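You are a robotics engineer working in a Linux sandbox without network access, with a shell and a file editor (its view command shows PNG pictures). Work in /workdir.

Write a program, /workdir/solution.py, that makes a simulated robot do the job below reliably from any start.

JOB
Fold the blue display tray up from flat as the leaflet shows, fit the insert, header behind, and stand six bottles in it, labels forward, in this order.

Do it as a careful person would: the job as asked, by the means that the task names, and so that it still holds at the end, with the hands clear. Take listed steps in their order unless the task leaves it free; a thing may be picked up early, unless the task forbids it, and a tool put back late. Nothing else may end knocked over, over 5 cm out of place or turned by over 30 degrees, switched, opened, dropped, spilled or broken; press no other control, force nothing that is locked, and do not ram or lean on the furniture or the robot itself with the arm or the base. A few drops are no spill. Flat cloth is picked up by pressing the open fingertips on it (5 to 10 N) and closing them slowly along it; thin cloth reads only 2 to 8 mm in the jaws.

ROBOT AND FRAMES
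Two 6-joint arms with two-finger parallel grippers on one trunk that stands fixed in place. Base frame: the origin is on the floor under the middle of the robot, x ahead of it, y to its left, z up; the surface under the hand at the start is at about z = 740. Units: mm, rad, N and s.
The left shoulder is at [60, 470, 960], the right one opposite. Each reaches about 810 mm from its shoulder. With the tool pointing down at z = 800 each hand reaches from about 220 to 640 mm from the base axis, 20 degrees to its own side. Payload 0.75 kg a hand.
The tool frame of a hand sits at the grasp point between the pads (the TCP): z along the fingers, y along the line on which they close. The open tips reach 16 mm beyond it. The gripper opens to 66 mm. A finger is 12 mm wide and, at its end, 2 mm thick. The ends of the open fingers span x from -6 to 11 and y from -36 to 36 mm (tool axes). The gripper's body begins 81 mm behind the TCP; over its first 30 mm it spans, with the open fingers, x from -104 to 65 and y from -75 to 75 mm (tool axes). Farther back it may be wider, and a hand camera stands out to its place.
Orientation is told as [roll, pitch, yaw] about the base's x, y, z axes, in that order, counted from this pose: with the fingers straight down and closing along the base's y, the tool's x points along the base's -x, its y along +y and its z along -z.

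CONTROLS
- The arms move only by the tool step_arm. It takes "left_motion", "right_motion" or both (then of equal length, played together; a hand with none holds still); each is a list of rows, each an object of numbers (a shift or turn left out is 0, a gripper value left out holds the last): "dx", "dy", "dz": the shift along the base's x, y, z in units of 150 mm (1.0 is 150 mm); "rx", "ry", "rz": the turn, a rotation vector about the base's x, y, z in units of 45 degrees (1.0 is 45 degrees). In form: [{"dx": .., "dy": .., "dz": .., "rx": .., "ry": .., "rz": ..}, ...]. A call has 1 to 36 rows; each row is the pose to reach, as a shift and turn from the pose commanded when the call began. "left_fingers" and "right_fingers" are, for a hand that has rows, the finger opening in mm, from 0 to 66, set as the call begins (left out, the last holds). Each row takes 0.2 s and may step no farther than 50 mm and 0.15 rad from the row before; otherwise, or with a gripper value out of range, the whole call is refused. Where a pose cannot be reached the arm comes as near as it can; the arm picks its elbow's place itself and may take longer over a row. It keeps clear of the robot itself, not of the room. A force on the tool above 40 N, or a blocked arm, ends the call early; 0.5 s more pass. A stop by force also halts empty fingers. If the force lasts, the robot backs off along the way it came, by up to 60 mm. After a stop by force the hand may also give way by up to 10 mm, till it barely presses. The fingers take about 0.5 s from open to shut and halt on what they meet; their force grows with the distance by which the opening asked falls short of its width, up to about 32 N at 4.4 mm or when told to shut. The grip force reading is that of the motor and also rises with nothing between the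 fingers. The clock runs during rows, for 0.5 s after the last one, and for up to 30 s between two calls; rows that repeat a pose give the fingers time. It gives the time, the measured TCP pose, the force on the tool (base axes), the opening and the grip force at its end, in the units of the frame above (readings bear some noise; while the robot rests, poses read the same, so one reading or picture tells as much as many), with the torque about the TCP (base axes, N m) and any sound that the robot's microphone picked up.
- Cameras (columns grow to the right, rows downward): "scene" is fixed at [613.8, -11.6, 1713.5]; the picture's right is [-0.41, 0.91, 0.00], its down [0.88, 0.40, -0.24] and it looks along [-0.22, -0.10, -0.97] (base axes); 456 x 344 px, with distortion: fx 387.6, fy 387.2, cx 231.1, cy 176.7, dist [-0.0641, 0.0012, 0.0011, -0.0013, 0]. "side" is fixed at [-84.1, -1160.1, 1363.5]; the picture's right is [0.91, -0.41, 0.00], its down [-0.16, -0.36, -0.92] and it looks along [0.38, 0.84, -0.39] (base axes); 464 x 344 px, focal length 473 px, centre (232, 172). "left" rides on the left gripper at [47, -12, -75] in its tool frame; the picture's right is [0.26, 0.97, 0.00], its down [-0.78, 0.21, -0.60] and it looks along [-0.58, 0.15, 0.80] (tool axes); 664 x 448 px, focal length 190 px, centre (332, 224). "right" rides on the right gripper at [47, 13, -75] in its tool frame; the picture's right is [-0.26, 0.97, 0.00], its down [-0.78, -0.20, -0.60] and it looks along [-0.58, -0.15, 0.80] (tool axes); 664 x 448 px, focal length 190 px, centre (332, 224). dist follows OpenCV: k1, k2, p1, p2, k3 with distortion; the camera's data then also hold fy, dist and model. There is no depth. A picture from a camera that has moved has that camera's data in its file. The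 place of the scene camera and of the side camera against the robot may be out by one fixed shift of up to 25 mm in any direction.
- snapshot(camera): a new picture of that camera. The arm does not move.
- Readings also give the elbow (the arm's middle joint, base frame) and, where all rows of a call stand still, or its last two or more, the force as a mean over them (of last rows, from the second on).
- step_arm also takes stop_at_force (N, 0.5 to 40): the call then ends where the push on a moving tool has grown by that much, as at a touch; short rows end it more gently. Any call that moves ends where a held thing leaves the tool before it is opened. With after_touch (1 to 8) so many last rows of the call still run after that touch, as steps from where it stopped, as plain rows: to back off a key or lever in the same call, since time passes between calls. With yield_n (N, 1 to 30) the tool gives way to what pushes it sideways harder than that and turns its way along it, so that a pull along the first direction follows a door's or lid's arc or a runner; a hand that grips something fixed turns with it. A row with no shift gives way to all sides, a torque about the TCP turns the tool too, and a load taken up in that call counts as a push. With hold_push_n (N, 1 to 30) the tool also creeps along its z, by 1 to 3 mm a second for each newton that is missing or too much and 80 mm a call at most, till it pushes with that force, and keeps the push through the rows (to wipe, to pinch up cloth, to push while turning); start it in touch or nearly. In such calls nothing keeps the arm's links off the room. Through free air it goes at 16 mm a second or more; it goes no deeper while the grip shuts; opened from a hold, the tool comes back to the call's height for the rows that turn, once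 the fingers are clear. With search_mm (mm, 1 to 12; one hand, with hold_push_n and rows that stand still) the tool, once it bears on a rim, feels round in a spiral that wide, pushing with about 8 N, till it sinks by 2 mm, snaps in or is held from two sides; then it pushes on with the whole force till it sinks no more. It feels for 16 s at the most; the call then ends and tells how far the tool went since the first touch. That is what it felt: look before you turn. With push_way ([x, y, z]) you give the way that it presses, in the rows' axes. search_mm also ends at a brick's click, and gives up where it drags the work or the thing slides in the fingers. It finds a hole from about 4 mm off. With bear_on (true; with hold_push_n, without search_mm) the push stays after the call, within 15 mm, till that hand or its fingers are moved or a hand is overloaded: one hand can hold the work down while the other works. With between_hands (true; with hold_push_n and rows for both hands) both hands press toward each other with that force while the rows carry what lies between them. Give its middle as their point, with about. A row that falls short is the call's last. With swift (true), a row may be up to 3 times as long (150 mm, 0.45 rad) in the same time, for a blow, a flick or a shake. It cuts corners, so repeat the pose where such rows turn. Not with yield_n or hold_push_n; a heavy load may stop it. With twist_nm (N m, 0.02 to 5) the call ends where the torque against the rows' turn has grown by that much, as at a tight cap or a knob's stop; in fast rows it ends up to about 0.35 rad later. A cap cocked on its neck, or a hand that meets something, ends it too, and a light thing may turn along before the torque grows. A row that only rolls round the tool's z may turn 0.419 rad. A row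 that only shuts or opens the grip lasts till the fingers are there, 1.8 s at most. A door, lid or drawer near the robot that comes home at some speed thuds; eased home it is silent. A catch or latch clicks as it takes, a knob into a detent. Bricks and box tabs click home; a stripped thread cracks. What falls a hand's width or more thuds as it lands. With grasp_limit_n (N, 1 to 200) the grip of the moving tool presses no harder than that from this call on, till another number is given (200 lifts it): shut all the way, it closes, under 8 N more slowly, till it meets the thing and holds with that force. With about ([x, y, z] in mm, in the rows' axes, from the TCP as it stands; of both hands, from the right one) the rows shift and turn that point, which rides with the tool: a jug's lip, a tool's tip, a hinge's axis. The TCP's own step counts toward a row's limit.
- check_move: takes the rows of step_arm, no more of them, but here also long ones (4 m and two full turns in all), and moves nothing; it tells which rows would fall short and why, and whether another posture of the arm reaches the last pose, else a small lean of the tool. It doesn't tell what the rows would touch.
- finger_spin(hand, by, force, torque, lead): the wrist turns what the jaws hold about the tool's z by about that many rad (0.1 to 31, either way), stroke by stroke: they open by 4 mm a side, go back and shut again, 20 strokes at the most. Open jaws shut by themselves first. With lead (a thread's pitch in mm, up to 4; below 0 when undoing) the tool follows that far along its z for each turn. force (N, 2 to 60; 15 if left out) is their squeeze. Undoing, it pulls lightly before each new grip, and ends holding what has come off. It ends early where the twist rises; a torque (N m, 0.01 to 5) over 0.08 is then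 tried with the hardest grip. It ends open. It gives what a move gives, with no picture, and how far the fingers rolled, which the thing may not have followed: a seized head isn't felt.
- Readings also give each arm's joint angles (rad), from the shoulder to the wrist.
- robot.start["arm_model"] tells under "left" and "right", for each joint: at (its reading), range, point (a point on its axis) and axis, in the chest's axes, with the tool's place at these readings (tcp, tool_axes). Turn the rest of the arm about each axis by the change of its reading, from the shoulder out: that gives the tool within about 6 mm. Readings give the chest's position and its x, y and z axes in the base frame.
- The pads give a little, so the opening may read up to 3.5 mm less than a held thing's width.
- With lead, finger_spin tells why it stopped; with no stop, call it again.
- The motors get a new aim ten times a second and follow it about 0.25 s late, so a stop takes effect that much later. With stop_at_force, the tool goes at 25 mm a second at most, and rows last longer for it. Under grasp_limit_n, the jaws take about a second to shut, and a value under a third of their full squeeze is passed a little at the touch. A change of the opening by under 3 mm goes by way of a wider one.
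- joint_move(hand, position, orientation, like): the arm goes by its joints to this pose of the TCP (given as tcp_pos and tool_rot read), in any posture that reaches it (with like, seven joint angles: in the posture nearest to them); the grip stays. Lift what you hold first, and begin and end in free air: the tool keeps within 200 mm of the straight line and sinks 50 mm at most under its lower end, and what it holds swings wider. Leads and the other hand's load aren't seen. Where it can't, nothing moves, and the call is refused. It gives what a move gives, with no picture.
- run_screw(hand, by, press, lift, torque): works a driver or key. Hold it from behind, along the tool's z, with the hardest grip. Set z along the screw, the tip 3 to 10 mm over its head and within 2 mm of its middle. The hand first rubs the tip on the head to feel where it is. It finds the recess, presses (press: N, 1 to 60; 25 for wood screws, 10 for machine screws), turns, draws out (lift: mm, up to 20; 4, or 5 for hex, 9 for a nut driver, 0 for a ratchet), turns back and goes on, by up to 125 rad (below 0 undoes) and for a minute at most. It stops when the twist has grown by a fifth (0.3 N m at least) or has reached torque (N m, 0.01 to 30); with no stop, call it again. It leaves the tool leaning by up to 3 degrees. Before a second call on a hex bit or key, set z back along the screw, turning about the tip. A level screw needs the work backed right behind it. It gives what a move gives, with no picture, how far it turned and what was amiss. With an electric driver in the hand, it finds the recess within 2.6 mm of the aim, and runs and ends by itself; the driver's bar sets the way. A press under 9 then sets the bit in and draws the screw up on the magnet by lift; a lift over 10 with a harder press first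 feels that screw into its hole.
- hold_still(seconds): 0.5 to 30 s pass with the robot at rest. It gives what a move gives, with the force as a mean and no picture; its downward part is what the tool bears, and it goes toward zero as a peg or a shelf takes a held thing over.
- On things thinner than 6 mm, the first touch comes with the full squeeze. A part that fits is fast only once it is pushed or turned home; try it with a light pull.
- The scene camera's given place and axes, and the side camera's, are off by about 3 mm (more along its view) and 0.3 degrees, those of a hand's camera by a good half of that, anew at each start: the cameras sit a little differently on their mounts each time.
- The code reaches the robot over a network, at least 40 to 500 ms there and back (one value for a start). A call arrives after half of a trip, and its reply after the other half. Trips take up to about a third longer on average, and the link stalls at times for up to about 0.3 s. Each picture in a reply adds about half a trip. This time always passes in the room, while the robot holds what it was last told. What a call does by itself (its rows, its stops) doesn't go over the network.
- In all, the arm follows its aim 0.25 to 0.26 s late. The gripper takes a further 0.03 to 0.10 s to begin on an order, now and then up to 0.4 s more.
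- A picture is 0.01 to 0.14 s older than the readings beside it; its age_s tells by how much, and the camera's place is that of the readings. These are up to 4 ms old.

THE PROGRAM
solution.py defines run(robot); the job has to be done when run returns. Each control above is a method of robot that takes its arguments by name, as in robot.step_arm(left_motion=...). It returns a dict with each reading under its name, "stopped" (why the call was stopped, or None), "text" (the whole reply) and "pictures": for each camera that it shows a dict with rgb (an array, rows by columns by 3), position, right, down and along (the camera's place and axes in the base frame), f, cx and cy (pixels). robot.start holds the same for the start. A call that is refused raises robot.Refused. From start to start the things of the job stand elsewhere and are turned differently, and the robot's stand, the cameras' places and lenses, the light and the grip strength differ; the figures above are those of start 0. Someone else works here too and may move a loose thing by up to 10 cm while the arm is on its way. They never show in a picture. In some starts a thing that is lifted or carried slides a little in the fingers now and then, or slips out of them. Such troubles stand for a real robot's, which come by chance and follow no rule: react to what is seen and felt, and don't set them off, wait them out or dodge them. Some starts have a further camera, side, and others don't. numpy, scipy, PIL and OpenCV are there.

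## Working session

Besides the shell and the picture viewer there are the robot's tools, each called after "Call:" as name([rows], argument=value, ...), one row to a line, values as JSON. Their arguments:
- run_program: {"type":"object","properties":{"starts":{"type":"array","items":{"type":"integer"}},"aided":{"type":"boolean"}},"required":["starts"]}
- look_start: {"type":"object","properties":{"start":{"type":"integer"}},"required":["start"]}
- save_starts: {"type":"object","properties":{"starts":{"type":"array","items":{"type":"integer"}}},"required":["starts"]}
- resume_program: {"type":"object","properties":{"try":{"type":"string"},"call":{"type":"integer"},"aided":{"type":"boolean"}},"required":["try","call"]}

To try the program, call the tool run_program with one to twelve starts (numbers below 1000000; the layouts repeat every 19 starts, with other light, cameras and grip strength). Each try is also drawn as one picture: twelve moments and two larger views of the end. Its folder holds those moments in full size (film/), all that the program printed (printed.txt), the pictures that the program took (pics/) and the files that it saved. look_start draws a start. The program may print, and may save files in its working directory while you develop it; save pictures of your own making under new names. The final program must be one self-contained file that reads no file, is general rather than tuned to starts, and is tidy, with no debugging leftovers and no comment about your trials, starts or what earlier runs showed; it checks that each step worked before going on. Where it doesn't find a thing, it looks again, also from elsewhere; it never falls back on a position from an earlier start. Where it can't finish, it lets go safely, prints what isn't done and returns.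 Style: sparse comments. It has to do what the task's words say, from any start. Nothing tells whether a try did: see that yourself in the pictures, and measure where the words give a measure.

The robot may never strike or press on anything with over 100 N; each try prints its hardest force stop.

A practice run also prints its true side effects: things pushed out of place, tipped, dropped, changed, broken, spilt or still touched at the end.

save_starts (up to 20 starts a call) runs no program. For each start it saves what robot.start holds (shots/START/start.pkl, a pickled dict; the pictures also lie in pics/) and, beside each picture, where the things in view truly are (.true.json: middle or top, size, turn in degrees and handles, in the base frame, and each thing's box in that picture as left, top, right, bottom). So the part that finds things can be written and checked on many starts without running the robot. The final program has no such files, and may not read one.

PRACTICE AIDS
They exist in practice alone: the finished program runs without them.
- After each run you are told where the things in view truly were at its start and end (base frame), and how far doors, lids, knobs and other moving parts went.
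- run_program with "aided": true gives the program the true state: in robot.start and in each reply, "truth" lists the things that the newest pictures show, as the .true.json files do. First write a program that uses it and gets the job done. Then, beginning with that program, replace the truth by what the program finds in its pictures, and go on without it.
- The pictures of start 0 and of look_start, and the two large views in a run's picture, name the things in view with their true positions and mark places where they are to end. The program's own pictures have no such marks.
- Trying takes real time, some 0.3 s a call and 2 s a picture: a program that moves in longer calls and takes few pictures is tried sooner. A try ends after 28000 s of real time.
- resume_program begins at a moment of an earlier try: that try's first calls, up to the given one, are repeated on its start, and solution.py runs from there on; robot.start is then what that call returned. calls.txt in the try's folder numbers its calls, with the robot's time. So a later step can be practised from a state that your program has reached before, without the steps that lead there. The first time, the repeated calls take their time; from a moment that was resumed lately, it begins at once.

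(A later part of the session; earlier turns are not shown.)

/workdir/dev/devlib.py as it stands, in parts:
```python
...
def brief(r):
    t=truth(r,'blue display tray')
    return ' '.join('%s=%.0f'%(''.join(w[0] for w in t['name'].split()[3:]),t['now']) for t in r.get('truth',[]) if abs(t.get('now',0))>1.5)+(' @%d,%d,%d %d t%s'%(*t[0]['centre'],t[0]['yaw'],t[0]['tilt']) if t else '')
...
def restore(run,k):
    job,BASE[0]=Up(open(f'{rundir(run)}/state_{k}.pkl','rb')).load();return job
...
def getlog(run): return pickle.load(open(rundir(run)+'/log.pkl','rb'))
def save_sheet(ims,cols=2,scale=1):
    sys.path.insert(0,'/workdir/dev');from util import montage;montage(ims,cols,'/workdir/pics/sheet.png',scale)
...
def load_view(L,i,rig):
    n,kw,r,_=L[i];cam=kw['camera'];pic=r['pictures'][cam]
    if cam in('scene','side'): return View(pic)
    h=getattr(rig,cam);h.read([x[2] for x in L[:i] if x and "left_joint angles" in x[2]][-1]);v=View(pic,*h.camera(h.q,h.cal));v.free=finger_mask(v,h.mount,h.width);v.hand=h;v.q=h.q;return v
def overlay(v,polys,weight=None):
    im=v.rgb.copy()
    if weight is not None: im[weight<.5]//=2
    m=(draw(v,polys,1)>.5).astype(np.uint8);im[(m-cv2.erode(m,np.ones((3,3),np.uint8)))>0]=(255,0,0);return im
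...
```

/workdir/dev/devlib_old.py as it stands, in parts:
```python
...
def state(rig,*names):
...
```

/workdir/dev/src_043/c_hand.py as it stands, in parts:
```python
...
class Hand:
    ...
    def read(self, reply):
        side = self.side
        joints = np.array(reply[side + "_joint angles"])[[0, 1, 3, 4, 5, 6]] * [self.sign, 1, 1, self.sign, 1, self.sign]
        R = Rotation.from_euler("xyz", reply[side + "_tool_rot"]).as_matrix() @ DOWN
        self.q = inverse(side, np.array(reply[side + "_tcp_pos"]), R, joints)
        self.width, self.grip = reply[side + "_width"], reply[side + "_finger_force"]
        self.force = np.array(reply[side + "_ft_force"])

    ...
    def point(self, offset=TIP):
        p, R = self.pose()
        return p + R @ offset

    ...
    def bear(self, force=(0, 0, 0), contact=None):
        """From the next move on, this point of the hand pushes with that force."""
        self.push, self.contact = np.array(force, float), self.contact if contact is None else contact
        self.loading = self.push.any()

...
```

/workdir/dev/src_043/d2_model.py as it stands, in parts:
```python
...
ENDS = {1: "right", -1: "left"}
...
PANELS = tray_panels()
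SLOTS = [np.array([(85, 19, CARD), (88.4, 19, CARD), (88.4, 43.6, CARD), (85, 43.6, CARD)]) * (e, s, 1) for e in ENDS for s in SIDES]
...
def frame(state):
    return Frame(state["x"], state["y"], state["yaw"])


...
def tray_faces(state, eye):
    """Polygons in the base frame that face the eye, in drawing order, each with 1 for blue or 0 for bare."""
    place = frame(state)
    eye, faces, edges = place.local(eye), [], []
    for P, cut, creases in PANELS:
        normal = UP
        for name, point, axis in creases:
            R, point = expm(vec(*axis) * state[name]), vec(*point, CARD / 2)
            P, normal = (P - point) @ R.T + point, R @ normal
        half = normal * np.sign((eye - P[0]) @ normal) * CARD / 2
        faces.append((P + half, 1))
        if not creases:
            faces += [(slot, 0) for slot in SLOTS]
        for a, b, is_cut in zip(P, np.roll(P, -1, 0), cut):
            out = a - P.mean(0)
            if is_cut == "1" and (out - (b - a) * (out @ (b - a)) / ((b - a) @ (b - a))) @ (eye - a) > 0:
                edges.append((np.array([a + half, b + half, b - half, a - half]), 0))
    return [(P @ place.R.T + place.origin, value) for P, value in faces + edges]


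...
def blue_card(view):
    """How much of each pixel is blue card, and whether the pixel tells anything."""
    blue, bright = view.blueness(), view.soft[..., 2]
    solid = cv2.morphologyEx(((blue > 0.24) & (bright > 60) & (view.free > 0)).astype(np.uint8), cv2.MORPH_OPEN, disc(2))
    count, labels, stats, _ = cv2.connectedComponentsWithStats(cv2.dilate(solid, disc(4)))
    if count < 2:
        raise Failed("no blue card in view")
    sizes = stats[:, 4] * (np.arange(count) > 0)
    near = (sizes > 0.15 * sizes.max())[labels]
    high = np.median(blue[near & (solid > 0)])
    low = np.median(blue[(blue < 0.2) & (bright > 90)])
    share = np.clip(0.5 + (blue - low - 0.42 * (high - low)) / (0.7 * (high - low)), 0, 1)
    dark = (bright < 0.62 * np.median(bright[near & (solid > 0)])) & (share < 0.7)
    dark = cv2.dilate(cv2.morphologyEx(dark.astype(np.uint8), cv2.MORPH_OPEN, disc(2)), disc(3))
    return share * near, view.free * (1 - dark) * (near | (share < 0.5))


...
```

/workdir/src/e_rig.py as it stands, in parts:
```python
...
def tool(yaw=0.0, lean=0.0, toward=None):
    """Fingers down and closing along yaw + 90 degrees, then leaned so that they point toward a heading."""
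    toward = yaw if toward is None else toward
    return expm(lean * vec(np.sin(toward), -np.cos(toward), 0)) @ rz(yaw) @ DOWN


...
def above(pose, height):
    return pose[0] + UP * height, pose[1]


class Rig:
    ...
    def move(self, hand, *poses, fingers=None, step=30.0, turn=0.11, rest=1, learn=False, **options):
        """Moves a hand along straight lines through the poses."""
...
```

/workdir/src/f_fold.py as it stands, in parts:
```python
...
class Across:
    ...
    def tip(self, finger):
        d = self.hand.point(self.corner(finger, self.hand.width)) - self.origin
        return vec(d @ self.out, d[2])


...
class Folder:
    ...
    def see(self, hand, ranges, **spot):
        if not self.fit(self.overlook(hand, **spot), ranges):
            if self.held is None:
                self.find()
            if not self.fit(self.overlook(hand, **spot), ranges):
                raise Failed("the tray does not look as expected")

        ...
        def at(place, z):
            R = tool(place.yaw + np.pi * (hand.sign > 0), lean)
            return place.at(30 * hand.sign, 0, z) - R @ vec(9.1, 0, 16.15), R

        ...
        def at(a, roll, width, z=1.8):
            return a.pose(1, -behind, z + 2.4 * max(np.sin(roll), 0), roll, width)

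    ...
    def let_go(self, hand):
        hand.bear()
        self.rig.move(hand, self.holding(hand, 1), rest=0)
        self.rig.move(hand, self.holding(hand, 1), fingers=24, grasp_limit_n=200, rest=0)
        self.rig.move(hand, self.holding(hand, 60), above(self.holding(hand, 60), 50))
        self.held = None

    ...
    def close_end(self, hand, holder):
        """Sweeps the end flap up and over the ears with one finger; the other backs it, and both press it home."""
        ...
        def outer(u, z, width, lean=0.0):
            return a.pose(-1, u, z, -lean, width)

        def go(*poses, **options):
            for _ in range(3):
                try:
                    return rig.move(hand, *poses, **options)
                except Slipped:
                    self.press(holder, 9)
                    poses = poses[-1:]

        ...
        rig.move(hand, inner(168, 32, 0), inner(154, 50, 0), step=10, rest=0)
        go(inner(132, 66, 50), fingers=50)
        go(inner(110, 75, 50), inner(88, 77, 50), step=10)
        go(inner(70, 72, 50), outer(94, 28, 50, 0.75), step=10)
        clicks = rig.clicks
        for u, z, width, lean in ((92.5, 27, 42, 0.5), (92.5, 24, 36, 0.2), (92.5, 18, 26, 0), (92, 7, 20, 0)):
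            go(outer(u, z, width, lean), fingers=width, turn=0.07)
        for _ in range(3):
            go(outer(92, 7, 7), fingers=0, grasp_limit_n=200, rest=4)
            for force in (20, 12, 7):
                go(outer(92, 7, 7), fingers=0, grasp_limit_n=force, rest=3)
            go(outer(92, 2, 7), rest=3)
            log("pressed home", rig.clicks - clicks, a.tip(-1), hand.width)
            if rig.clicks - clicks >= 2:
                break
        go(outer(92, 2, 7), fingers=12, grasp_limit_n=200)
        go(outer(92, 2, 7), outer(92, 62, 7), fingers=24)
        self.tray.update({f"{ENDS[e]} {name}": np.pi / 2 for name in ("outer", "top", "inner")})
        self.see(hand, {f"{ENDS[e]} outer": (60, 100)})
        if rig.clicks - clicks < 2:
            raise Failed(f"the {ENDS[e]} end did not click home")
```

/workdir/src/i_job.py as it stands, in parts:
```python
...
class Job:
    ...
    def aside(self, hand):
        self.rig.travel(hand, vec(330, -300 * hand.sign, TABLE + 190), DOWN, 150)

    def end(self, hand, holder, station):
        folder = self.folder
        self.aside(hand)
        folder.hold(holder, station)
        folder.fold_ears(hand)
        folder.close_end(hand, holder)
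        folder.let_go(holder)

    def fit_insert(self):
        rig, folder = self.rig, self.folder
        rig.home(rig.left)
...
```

Call:
resume_program(try="045_start3", call=263, aided=true)

```text
start 3: the program ran to its end; ended at 605 s after 63 calls; force stops 0; side effects: dp tray front is still touched; picture: runs/046_start3/film.png
truly, at the start (base frame, mm): blue display tray middle [487.0, -71.0, 741.0], turned -87.0 degrees; white display insert middle [516.0, -433.0, 802.0], turned 2.0 degrees; syrup bottle middle [324.0, 217.0, 788.0], turned -32.0 degrees; syrup bottle middle [388.0, 225.0, 788.0], turned -173.0 degrees; syrup bottle middle [580.0, 168.0, 788.0], turned -96.0 degrees; syrup bottle middle [357.0, 319.0, 788.0], turned 163.0 degrees; syrup bottle middle [515.0, 201.0, 788.0], turned -149.0 degrees; syrup bottle middle [532.0, 288.0, 788.0], turned 38.0 degrees; blue display tray front wall middle [404.0, -74.0, 741.0], turned to -0.0 degrees (shut 90.0, open 0.0); blue display tray left front ear middle [401.0, 39.0, 741.0], turned to -0.0 degrees (shut 90.0, open 0.0); blue display tray right front ear middle [411.0, -188.0, 741.0], turned to 0.0 degrees (shut 90.0, open 0.0); blue display tray left inner wall middle [479.0, 95.0, 741.0], turned to -0.0 degrees (shut 90.0, open 0.0); blue display tray left outer wall middle [481.0, 44.0, 741.0], turned to 0.0 degrees (shut 90.0, open 0.0); blue display tray left wall top middle [480.0, 70.0, 741.0], turned to -0.0 degrees (shut 90.0, open 0.0); blue display tray right outer wall middle [492.0, -185.0, 741.0], turned to 0.0 degrees (shut 90.0, open 0.0); blue display tray right wall top middle [493.0, -211.0, 741.0], turned to -0.0 degrees (shut 90.0, open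 0.0)
truly, at the end (base frame, mm): blue display tray middle [381.0, -37.0, 741.0], turned -91.0 degrees; white display insert middle [516.0, -433.0, 802.0], turned 2.0 degrees; syrup bottle middle [302.0, 437.0, 788.0], turned -32.0 degrees; syrup bottle middle [424.0, 434.0, 788.0], turned -173.0 degrees; syrup bottle middle [611.0, 433.0, 788.0], turned -96.0 degrees; syrup bottle middle [363.0, 437.0, 788.0], turned 163.0 degrees; syrup bottle middle [487.0, 434.0, 788.0], turned -149.0 degrees; syrup bottle middle [549.0, 435.0, 788.0], turned 37.0 degrees; blue display tray front wall middle [322.0, -36.0, 765.0], turned to 88.7 degrees (shut 90.0, open 0.0); blue display tray right front ear middle [346.0, -127.0, 764.0], turned to 84.8 degrees (shut 90.0, open 0.0); blue display tray right outer wall middle [379.0, -151.0, 741.0], turned to 0.7 degrees (shut 90.0, open 0.0); blue display tray left wall top middle [381.0, 52.0, 788.0], turned to 84.8 degrees (shut 90.0, open 0.0); blue display tray right back ear middle [414.0, -128.0, 765.0], turned to 83.8 degrees (shut 90.0, open 0.0); blue display tray left outer wall middle [382.0, 54.0, 765.0], turned to 89.4 degrees (shut 90.0, open 0.0); blue display tray left inner wall middle [382.0, 49.0, 766.0], turned to 94.3 degrees (shut 90.0, open 0.0); blue display tray back wall middle [441.0, -37.0, 765.0], turned to 86.0 degrees (shut 90.0, open 0.0)
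truly, parts that move: blue display tray front wall turns from 90 (shut) to 0 (open) degrees: -0 at the start, -0 to 145 on the way, 88.7 at the end; blue display tray left front ear turns from 90 (shut) to 0 (open) degrees: -0 at the start, -1.3 to 144 on the way, 89.5 at the end; blue display tray right front ear turns from 90 (shut) to 0 (open) degrees: 0 at the start, -8.2 to 146.3 on the way, 84.8 at the end; blue display tray left inner wall turns from 90 (shut) to 0 (open) degrees: -0 at the start, -0.1 to 109.2 on the way, 94.3 at the end; blue display tray left outer wall turns from 90 (shut) to 0 (open) degrees: 0 at the start, 0 to 90.6 on the way, 89.4 at the end; blue display tray left wall top turns from 90 (shut) to 0 (open) degrees: -0 at the start, -0.1 to 103.7 on the way, 84.8 at the end; blue display tray right outer wall turns from 90 (shut) to 0 (open) degrees: 0 at the start, 0 to 1.6 on the way, 0.7 at the end; blue display tray right wall top turns from 90 (shut) to 0 (open) degrees: -0 at the start, -0 to 0.4 on the way, 0.4 at the end
```

```bash
cd /workdir; ./o
```

```text
== /workdir/runs/046_start3
266 see 383.1 -24.5 -89.9 b=85.6 f=86.4 rbe=82.9 rfe=83.3 0.0029 | rbe=84 rfe=85 bw=86 fw=86 @381,-28,741 -91 t0
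270 hold 1.0
274 see 377.8 -32.0 -89.3 b=86.3 f=88.0 lbe=-1.4 rbe=82.9 rfe=83.3 0.0026 | fw=89 rfe=85 rbe=84 bw=86 @375,-35,741 -90 t0
279 ear 1.1 [-0.1 -0.3 -0.8] [ 0.5 -1.6 -0.3]
286 ear 0.8 [0.2 0.3 0.4] [ 4.   3.3 -0.1]
290 see 381.5 -35.0 -90.5 b=87.1 f=88.0 lbe=84.7 lfe=80.8 rbe=82.9 rfe=83.3 0.0027 | fw=89 rfe=85 rbe=84 lfe=83 lbe=85 bw=86 @378,-38,741 -92 t0
310 pressed home 0 [92.3  6.2] 6.2
315 pressed home 0 [93.3  6.2] 5.7
320 pressed home 0 [93.7  6. ] 5.9
324 see 383.8 -33.5 -89.3 b=87.1 f=88.0 lbe=84.7 lfe=80.8 li=90.0 lo=90.0 lt=90.0 rbe=82.9 rfe=83.3 0.0881 | fw=89 rfe=85 lwt=85 rbe=84 low=89 liw=94 @381,-37,741 -91 t0
326 see 383.4 -33.2 -89.8 b=87.1 f=88.0 lbe=84.7 lfe=80.8 li=90.0 lo=90.0 lt=90.0 rbe=82.9 rfe=83.3 0.0853 | fw=89 rfe=85 lwt=85 rbe=84 low=89 liw=94 @381,-37,741 -91 t0
Traceback (most recent call last):
  File "<string>", line 42, in dev_run
  File "solution.py", line 2, in <lambda>
  File "<string>", line 84, in play
  File "<string>", line 1745, in <lambda>
  File "<string>", line 1715, in end
  File "<string>", line 1297, in close_end
  File "<string>", line 1043, in see
<run_path>.Failed: the tray does not look as expected
```

```bash
cd /workdir; cat > dev/t2.py <<'E'
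exec(open('/workdir/dev/devlib.py').read())
L=getlog('046');job=restore('045',7)
for i in range(303,323):
    n,kw,r,_=L[i];h=job.rig.left;h.read(r);print(i,kw.get('left_fingers'),kw.get('grasp_limit_n'),h.point(),h.width,h.grip,h.force,r['heard'] if 'heard' in r else '',brief(r)[:60])
v=load_view(L,324,job.rig);s=dict(job.folder.tray,x=383.8,y=-33.5,yaw=rad(-90),**{n:rad(90) for n in CREASES if 'left' in n})
a,w=blue_card(v)
save_sheet([v.rgb[:300,100:560],overlay(v,tray_faces(s,v.p),w)[:300,100:560]],2,1.5)
E
python3 dev/t2.py
```

```text
303 36.0 None [387.2  38.9 769.8] 35.6 0.4 [-2.8  3.7  3.4]  lwt=102 liw=14 low=90 lbe=90 lfe=90 fw=89 rfe=85 bw=86 @379,
304 26.0 None [387.9  42.9 761.7] 25.9 1.0 [-1.3  5.2  3.2]  liw=39 lwt=104 low=90 lbe=90 lfe=90 fw=89 rfe=85 bw=86 @379,
305 20.0 None [388.6  46.2 748.5] 19.5 5.4 [-1.5  1.8  5.7]  liw=60 low=90 lwt=101 lbe=90 lfe=90 fw=89 rfe=85 bw=86 @379,
306 0.0 200 [390.5  53.3 748.1] 5.2 32.4 [ 4.6 -4.6  0.5]  low=90 liw=109 lwt=71 lbe=90 lfe=90 fw=88 rfe=85 @381,-39,74
307 0.0 20 [390.2  53.6 748.1] 5.6 20.7 [ 4.5 -4.6  0.2]  low=90 liw=109 lwt=71 lbe=90 lfe=90 fw=88 rfe=85 @381,-39,74
308 0.0 12 [390.   53.8 748.1] 5.6 14.2 [ 5.3 -4.2  0.2]  low=90 liw=109 lwt=71 lbe=90 lfe=90 fw=88 rfe=85 @381,-39,74
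309 0.0 7 [389.9  53.8 748.2] 6.2 7.4 [ 3.3 -2.5 -0.3]  low=90 liw=109 lwt=71 lbe=90 lfe=90 fw=89 rfe=85 @381,-39,74
310 None None [390.2  54.1 746.9] 6.2 7.6 [-1.5  4.5  8.8]  low=90 liw=98 lwt=83 lbe=90 lfe=90 fw=89 rfe=85 @381,-39,741
311 0.0 200 [388.6  54.9 747.1] 5.1 33.4 [ 4.6 -4.8 -0.3]  low=90 liw=98 lwt=83 lbe=90 lfe=90 fw=89 rfe=85 @381,-38,741
312 0.0 20 [388.5  55.1 747.2] 5.4 20.6 [ 3.3 -3.5 -0.3]  low=90 liw=97 lwt=83 lbe=90 lfe=90 fw=89 rfe=85 @381,-38,741
313 0.0 12 [388.4  55.2 747.2] 5.6 13.3 [ 3.8 -1.9 -0.9]  low=90 liw=97 lwt=83 lbe=90 lfe=90 fw=89 rfe=85 @381,-38,741
314 0.0 7 [388.3  55.3 747.2] 5.7 7.7 [ 4.1 -3.8 -0.1]  low=90 liw=97 lwt=83 lbe=90 lfe=90 fw=89 rfe=85 @381,-38,741
315 None None [388.5  55.3 746.9] 5.7 7.9 [-1.8  3.4  9.8]  low=90 liw=97 lwt=83 lbe=90 lfe=90 fw=89 rfe=85 @381,-38,741
316 0.0 200 [388.4  55.4 747.1] 5.1 32.8 [ 1.8 -1.9  0.3]  low=90 liw=97 lwt=84 lbe=90 lfe=90 fw=89 rfe=85 @381,-37,741
317 0.0 20 [388.1  55.5 747.1] 5.4 20.6 [ 2.6 -1.  -0.1]  low=90 liw=97 lwt=84 lbe=90 lfe=90 fw=89 rfe=85 @381,-37,741
318 0.0 12 [388.1  55.6 747.1] 5.8 14.1 [ 1.9 -2.5 -0.3]  low=90 liw=97 lwt=84 lbe=90 lfe=90 fw=89 rfe=85 @381,-37,741
319 0.0 7 [388.   55.8 747.2] 5.9 7.6 [ 1.9 -1.5  0.3]  low=90 liw=97 lwt=84 lbe=90 lfe=90 fw=89 rfe=85 @381,-37,741
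320 None None [388.2  55.7 746.7] 5.9 7.4 [-3.   6.5 10.4]  low=90 liw=95 lwt=85 lbe=90 lfe=90 fw=88 rfe=85 @381,-37,741
321 12.0 200 [387.3  54.  742.3] 11.9 0.1 [-0.5  3.1  5.9]  liw=94 low=89 lbe=90 lwt=85 lfe=90 fw=89 rfe=85 @381,-37,741
322 24.0 None [385.4  55.2 795.9] 24.1 0.0 [-0.5 -0.4 -2.5]  lwt=85 liw=94 low=89 fw=89 rfe=85 lbe=90 lfe=90 @381,-37,741
```

View /workdir/pics/sheet.png

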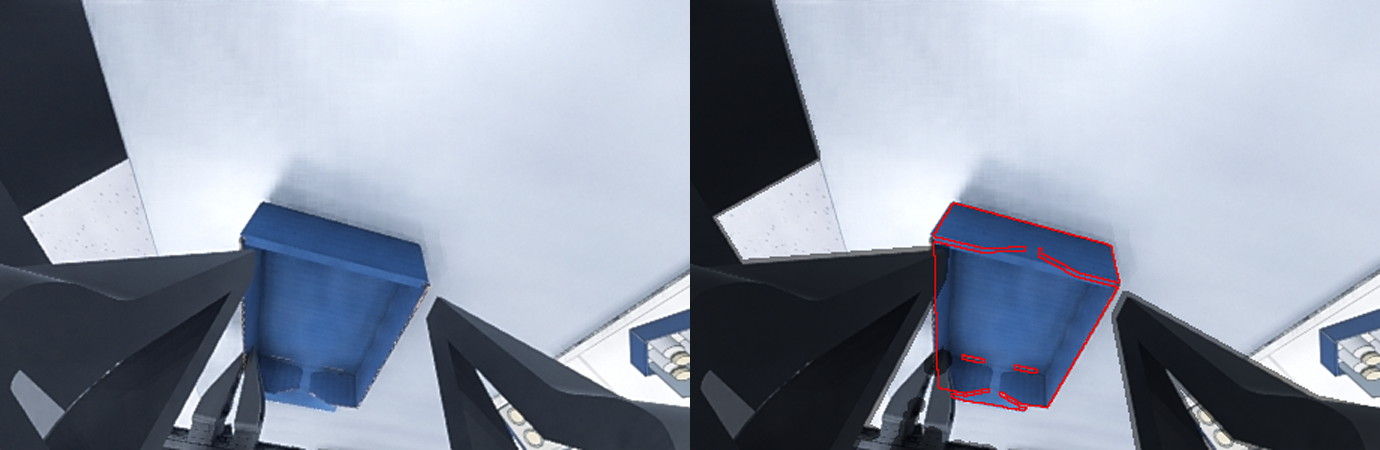

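```bash
cd /workdir; python3 - <<'E'
s=open('src/d2_model.py').read()
s=s.replace('''    for P, cut, creases in PANELS:
        normal = UP
''','''    shut = tuple(end for end in ENDS.values() if state[f"{end} inner"] > 1.2)
    for P, cut, creases in PANELS:
        normal = UP
        if creases and creases[0][0].startswith(shut):
            cut = ""
''')
s=s.replace('''        if not creases:
            faces += [(slot, 0) for slot in SLOTS]
''','''        if not creases and state["front"] < 1:
            faces += [(slot, 0) for slot in SLOTS]
''')
s=s.replace('''    sizes = stats[:, 4] * (np.arange(count) > 0)
    near = (sizes > 0.15 * sizes.max())[labels]
''','''    near = labels == 1 + stats[1:, 4].argmax()
''')
open('src/d2_model.py','w').write(s)
s=open('src/f_fold.py').read()
a=s.index("        for _ in range(3):\n            go(outer(92, 7, 7)")
s=s[:a]+'''        go(outer(92, 7, 7), fingers=0, grasp_limit_n=200, rest=4)
        go(outer(92, 7, 7), fingers=0, grasp_limit_n=7, rest=5)
        go(outer(92, 2, 7), rest=3)
        log("pressed home", rig.clicks - clicks, a.tip(-1), hand.width)
        go(outer(92, 6, 7), fingers=12, grasp_limit_n=200)
        go(outer(92, 6, 7), outer(92, 62, 7), fingers=24)
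        self.tray.update({f"{ENDS[e]} {name}": np.pi / 2 for name in ("outer", "top", "inner")})

    def lock_end(self, hand):
        """Presses on the end wall's top, one fingertip over each tab."""
        rig, e = self.rig, hand.sign
        self.see(hand, {f"{ENDS[e]} outer": (60, 100)})
        place = frame(self.tray)
        R = tool(place.yaw + np.pi * (e > 0))
        pose = place.at(88 * e, 0, 48.9) - R @ TIP, R
        rig.move(hand, above(pose, 25), above(pose, 8), fingers=60, learn=True)
        rig.place(hand, *above(pose, 4))
        for force in (8, 16, 24):
            hand.bear((0, 0, -force), TIP)
            rig.move(hand, pose, rest=2)
            log("top", force, hand.lag(), hand.force, brief(rig.robot.last)[:60])
        hand.bear()
        rig.move(hand, above(pose, 8), above(pose, 60))
        self.see(hand, {f"{ENDS[e]} outer": (60, 100)})
'''
open('src/f_fold.py','w').write(s)
s=open('src/i_job.py').read()
s=s.replace('''        folder.close_end(hand, holder)
        folder.let_go(holder)
''','''        folder.close_end(hand, holder)
        folder.let_go(holder)
        self.aside(holder)
        folder.lock_end(hand)
''')
open('src/i_job.py','w').write(s)
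E
grep -n "clicks = rig.clicks" src/f_fold.py; ./sol "'045',7"
```

```text
333:        clicks = rig.clicks
```

Call:
resume_program(try="045_start3", call=263, aided=true)

```text
start 3: the program ran to its end; ended at 1007 s after 301 calls; force stops 0; side effects: none; picture: runs/047_start3/film.png
truly, at the start (base frame, mm): blue display tray middle [487.0, -71.0, 741.0], turned -87.0 degrees; white display insert middle [516.0, -433.0, 802.0], turned 2.0 degrees; syrup bottle middle [324.0, 217.0, 788.0], turned -32.0 degrees; syrup bottle middle [388.0, 225.0, 788.0], turned -173.0 degrees; syrup bottle middle [580.0, 168.0, 788.0], turned -96.0 degrees; syrup bottle middle [357.0, 319.0, 788.0], turned 163.0 degrees; syrup bottle middle [515.0, 201.0, 788.0], turned -149.0 degrees; syrup bottle middle [532.0, 288.0, 788.0], turned 38.0 degrees; blue display tray front wall middle [404.0, -74.0, 741.0], turned to -0.0 degrees (shut 90.0, open 0.0); blue display tray left front ear middle [401.0, 39.0, 741.0], turned to -0.0 degrees (shut 90.0, open 0.0); blue display tray right front ear middle [411.0, -188.0, 741.0], turned to 0.0 degrees (shut 90.0, open 0.0); blue display tray left inner wall middle [479.0, 95.0, 741.0], turned to -0.0 degrees (shut 90.0, open 0.0); blue display tray left outer wall middle [481.0, 44.0, 741.0], turned to 0.0 degrees (shut 90.0, open 0.0); blue display tray left wall top middle [480.0, 70.0, 741.0], turned to -0.0 degrees (shut 90.0, open 0.0); blue display tray right outer wall middle [492.0, -185.0, 741.0], turned to 0.0 degrees (shut 90.0, open 0.0); blue display tray right wall top middle [493.0, -211.0, 741.0], turned to -0.0 degrees (shut 90.0, open 0.0)
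truly, at the end (base frame, mm): blue display tray middle [349.0, 38.0, 741.0], turned -90.0 degrees; white display insert middle [349.0, 37.0, 804.0], turned -91.0 degrees; syrup bottle middle [320.0, -16.0, 790.0], turned -91.0 degrees; syrup bottle middle [368.0, 36.0, 790.0], turned -92.0 degrees; syrup bottle middle [320.0, 90.0, 790.0], turned -94.0 degrees; syrup bottle middle [368.0, -18.0, 790.0], turned -91.0 degrees; syrup bottle middle [320.0, 36.0, 790.0], turned -92.0 degrees; syrup bottle middle [369.0, 90.0, 790.0], turned -85.0 degrees
truly, parts that move: blue display tray front wall turns from 90 (shut) to 0 (open) degrees: -0 at the start, -0 to 90 on the way, 88.8 at the end; blue display tray left front ear turns from 90 (shut) to 0 (open) degrees: -0 at the start, -1.4 to 144.3 on the way, 89.5 at the end; blue display tray right front ear turns from 90 (shut) to 0 (open) degrees: 0 at the start, 0 to 90.2 on the way, 89.5 at the end; blue display tray left inner wall turns from 90 (shut) to 0 (open) degrees: -0 at the start, -0 to 107.5 on the way, 87.8 at the end; blue display tray left outer wall turns from 90 (shut) to 0 (open) degrees: 0 at the start, 0 to 90.6 on the way, 89.4 at the end; blue display tray left wall top turns from 90 (shut) to 0 (open) degrees: -0 at the start, -0 to 103.8 on the way, 91.3 at the end; blue display tray right outer wall turns from 90 (shut) to 0 (open) degrees: 0 at the start, 0 to 90.7 on the way, 89.4 at the end; blue display tray right wall top turns from 90 (shut) to 0 (open) degrees: -0 at the start, -0 to 103.4 on the way, 90.6 at the end
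```

```bash
cd /workdir; ./o
```

```text
== /workdir/runs/047_start3
266 see 383.4 -24.5 -90.0 b=85.6 f=86.2 rbe=82.9 rfe=83.3 0.0025 | rbe=84 rfe=85 bw=86 fw=86 @381,-28,741 -91 t0
270 hold 0.7
274 see 379.5 -32.3 -89.4 b=86.8 f=88.0 lbe=-1.6 lfe=-1.2 rbe=82.9 rfe=83.3 0.0035 | fw=88 rfe=85 rbe=84 bw=86 @376,-35,741 -90 t0
279 ear 0.9 [ 0.2 -0.1 -0.7] [0.8 0.3 0.6]
286 ear 0.7 [0.2 0.3 0.2] [ 3.2  2.1 -0.4]
290 see 381.7 -35.0 -90.6 b=86.8 f=88.0 lbe=85.0 lfe=81.1 rbe=82.9 rfe=83.3 0.0026 | fw=88 rfe=85 rbe=84 lfe=83 lbe=86 bw=86 @379,-38,741 -92 t0
308 pressed home 0 [91.9  8. ] 6.1
316 see 382.3 -34.0 -90.1 b=86.8 f=88.0 lbe=85.0 lfe=81.1 li=90.0 lo=90.7 lt=90.0 rbe=82.9 rfe=83.3 0.0023 | lwt=80 low=89 liw=99 lbe=90 lfe=90 bw=86 fw=88 @380,-38,741 -91 t0
   !! 323  ['heard: click, click']
323 top 8 0.02436465469415694 [-3.5  2.6 11.4] lwt=91 liw=88 low=89 lbe=90 lfe=90 fw=88 bw=86 rfe=85 @379,-
324 top 16 -0.2651121389152671 [-3.1 -0.1 18.6] lwt=91 liw=88 low=90 lbe=90 lfe=90 fw=88 bw=86 rfe=85 @379,-
325 top 24 -0.2810109807744787 [-2.   2.6 24.4] lwt=91 liw=88 low=90 lbe=90 lfe=90 fw=88 bw=86 rfe=85 @379,-
328 see 382.0 -33.1 -89.7 b=86.8 f=88.0 lbe=85.0 lfe=81.1 li=90.0 lo=91.0 lt=90.0 rbe=82.9 rfe=83.3 0.0026 | lwt=91 low=89 liw=88 lbe=90 lfe=90 fw=88 bw=86 @379,-37,741 -91 t0
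## step 8 call 328 cpu 3
331 see 382.3 -32.9 -89.8 b=87.4 f=87.7 lbe=85.0 lfe=81.1 li=90.0 lo=91.0 lt=90.0 rbe=82.9 rfe=83.3 0.0026 | lwt=91 low=89 liw=88 lbe=90 lfe=90 fw=88 bw=86 @379,-37,741 -91 t0
335 hold 0.9
339 see 349.4 33.4 -90.5 b=86.3 f=88.0 lbe=85.0 lfe=81.1 li=90.0 lo=91.0 lt=90.0 rbe=83.8 rfe=83.9 0.0011 | fw=88 lfe=90 lwt=91 liw=88 low=89 lbe=90 rbe=84 rfe=85 @348,30,741 -91 t0
358 pressed home 0 [87.7 12.9] 5.9
366 see 352.6 36.9 -89.8 b=86.3 f=88.0 lbe=85.0 lfe=81.1 li=90.0 lo=91.0 lt=90.0 rbe=83.8 rfe=83.9 ri=90.0 ro=99.9 rt=90.0 0.0013 | rwt=81 row=89 riw=98 rfe=90 rbe=90 fw=89 bw=86 lwt=91 @351,35,741 -9
   !! 371  ['heard: click, click']
371 top 8 0.32781168291248264 [-0.9 -3.2 11. ] rwt=91 riw=88 row=90 rfe=90 rbe=90 fw=89 bw=86 lwt=91 @351,3
372 top 16 0.22880422409283696 [ 1.  -0.3 19.5] rwt=91 riw=88 row=91 rfe=90 rbe=91 fw=89 bw=86 lwt=91 @351,3
373 top 24 0.3281843959708475 [-0.9 -3.  27. ] rwt=91 riw=88 row=91 rfe=90 rbe=91 fw=89 bw=86 lwt=91 @351,3
376 see 352.2 37.0 -89.7 b=86.3 f=88.0 lbe=85.0 lfe=81.1 li=90.0 lo=91.0 lt=90.0 rbe=83.8 rfe=83.9 ri=90.0 ro=100.0 rt=90.0 0.0015 | rwt=91 row=89 riw=88 rbe=90 rfe=90 bw=86 fw=89 lwt=91 @350,35,741 -
## step 9 call 376 cpu 5
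379 see 352.6 37.8 -89.6 b=86.3 f=88.0 lbe=85.0 lfe=81.1 li=90.0 lo=91.0 lt=90.0 rbe=83.8 rfe=83.9 ri=90.0 ro=100.0 rt=90.0 0.0042 | rwt=91 riw=88 row=89 rfe=90 rbe=90 fw=89 bw=86 lwt=91 @350,35,741 -
383 insert 5.8 5.8 2.2 [ 520.9 -429.2  740. ]
385 over insert [ 0.7 -0.   0. ] 4.65625
393 header 1.6
396 insert grip 3.0 [-0.7  0.8  1.2] [-0.2  0.4  0.1]
402 insert entered 1.1277934851334308 [-2.7 -0.9 37.1]
403 insert down 5.014347175506433
## step 10 call 406 cpu 6
408 insert 7.6 5.8 -89.9 [350.4  38.4 741.6]
410 survey 5
412 survey 5
414 survey 6
416 hover [-0.4  0.1  0. ]
418 hover [ 0.6 -0.5  0. ]
421 hover [-0.1  1.   0. ]
423 hover [-0.  -0.2  0. ]
426 picked 27.1 32.8
429 grip 0.051 0.001 [-1.1  0.1  2.4] [-1.   0.1  2.4]
429 hole 0 [-0.4 -0.4  0. ] 5.3 -1.2154358099208866
436 entered -3.105505489379297 [ -1.6   4.9 -38.1]
437 seated 0.3587160727802079 [  0.8   1.7 -50.6]
441 hover [-0.3  0.4  0. ]
443 hover [ 0.4 -0.1  0. ]
445 hover [-0.2  0.7  0. ]
447 hover [-0.2 -0.9  0. ]
454 picked 27.2 33.1
457 grip 0.046 0.010 [-0.5  0.4  3.5] [-0.   0.4  3.4]
457 hole 3 [-0.6  2.6  0. ] 3.8 -3.4257073163518994
464 entered 0.4004006466404846 [  1.3   0.  -34.6]
465 seated 0.8388900191130979 [  0.2   0.3 -50.2]
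469 hover [-0.3  0.1  0. ]
471 hover [ 0.4 -0.1  0. ]
474 hover [-0.1  0.8  0. ]
476 hover [ 0.1 -0.1  0. ]
479 picked 27.0 33.0
482 grip 0.047 0.006 [-0.3  0.1  1.2] [0.  0.1 1.2]
482 hole 1 [ 0.2 -0.3  0. ] 3.3 -2.658561402478811
489 entered 2.7383702660183182 [  0.   -0.7 -32.3]
490 seated 3.184125477687232 [ -0.2  -0.9 -47.8]
494 hover [-1.1  0.5  0. ]
496 hover [ 0.9 -0.1  0. ]
499 hover [-0.1  0.7  0. ]
501 hover [-0.3 -0.8  0. ]
503 hover [-0.   0.6  0. ]
506 picked 27.2 32.8
509 grip 0.044 0.000 [0.  0.4 2.8] [0.  0.4 2.8]
509 hole 4 [ 0.2  0.2 -0. ] 1.6 -1.058809461959724
516 entered 3.321879811917995 [  0.6  -0.7 -31.7]
517 seated 3.658184205730656 [  0.4  -0.8 -47.3]
521 hover [-0.5  0.1  0. ]
523 hover [ 0.8 -0.4  0. ]
525 hover [-0.1  0.1  0. ]
528 picked 27.0 33.0
531 grip 0.048 0.005 [ 0.1 -0.1  1.5] [ 0.3 -0.1  1.5]
531 hole 2 [ 0.2 -0.3 -0. ] 1.8 4.990959915717183
538 entered 0.4689006965500653 [ -0.5   0.7 -34.5]
539 seated 1.295891779930578 [  0.4  -0.8 -49.7]
543 hover [-0.5  0.2  0. ]
550 picked 27.2 32.8
553 grip 0.039 0.010 [-0.2  0.2  3.6] [0.3 0.2 3.5]
553 hole 5 [ 0.1  0.6 -0. ] 1.0 -3.3327939048270676
560 entered -0.062381146745959626 [ -0.2   0.  -35.1]
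561 seated 1.9478790613724257 [ -0.   -0.3 -49.1]
## step 11 call 564 cpu 9
```

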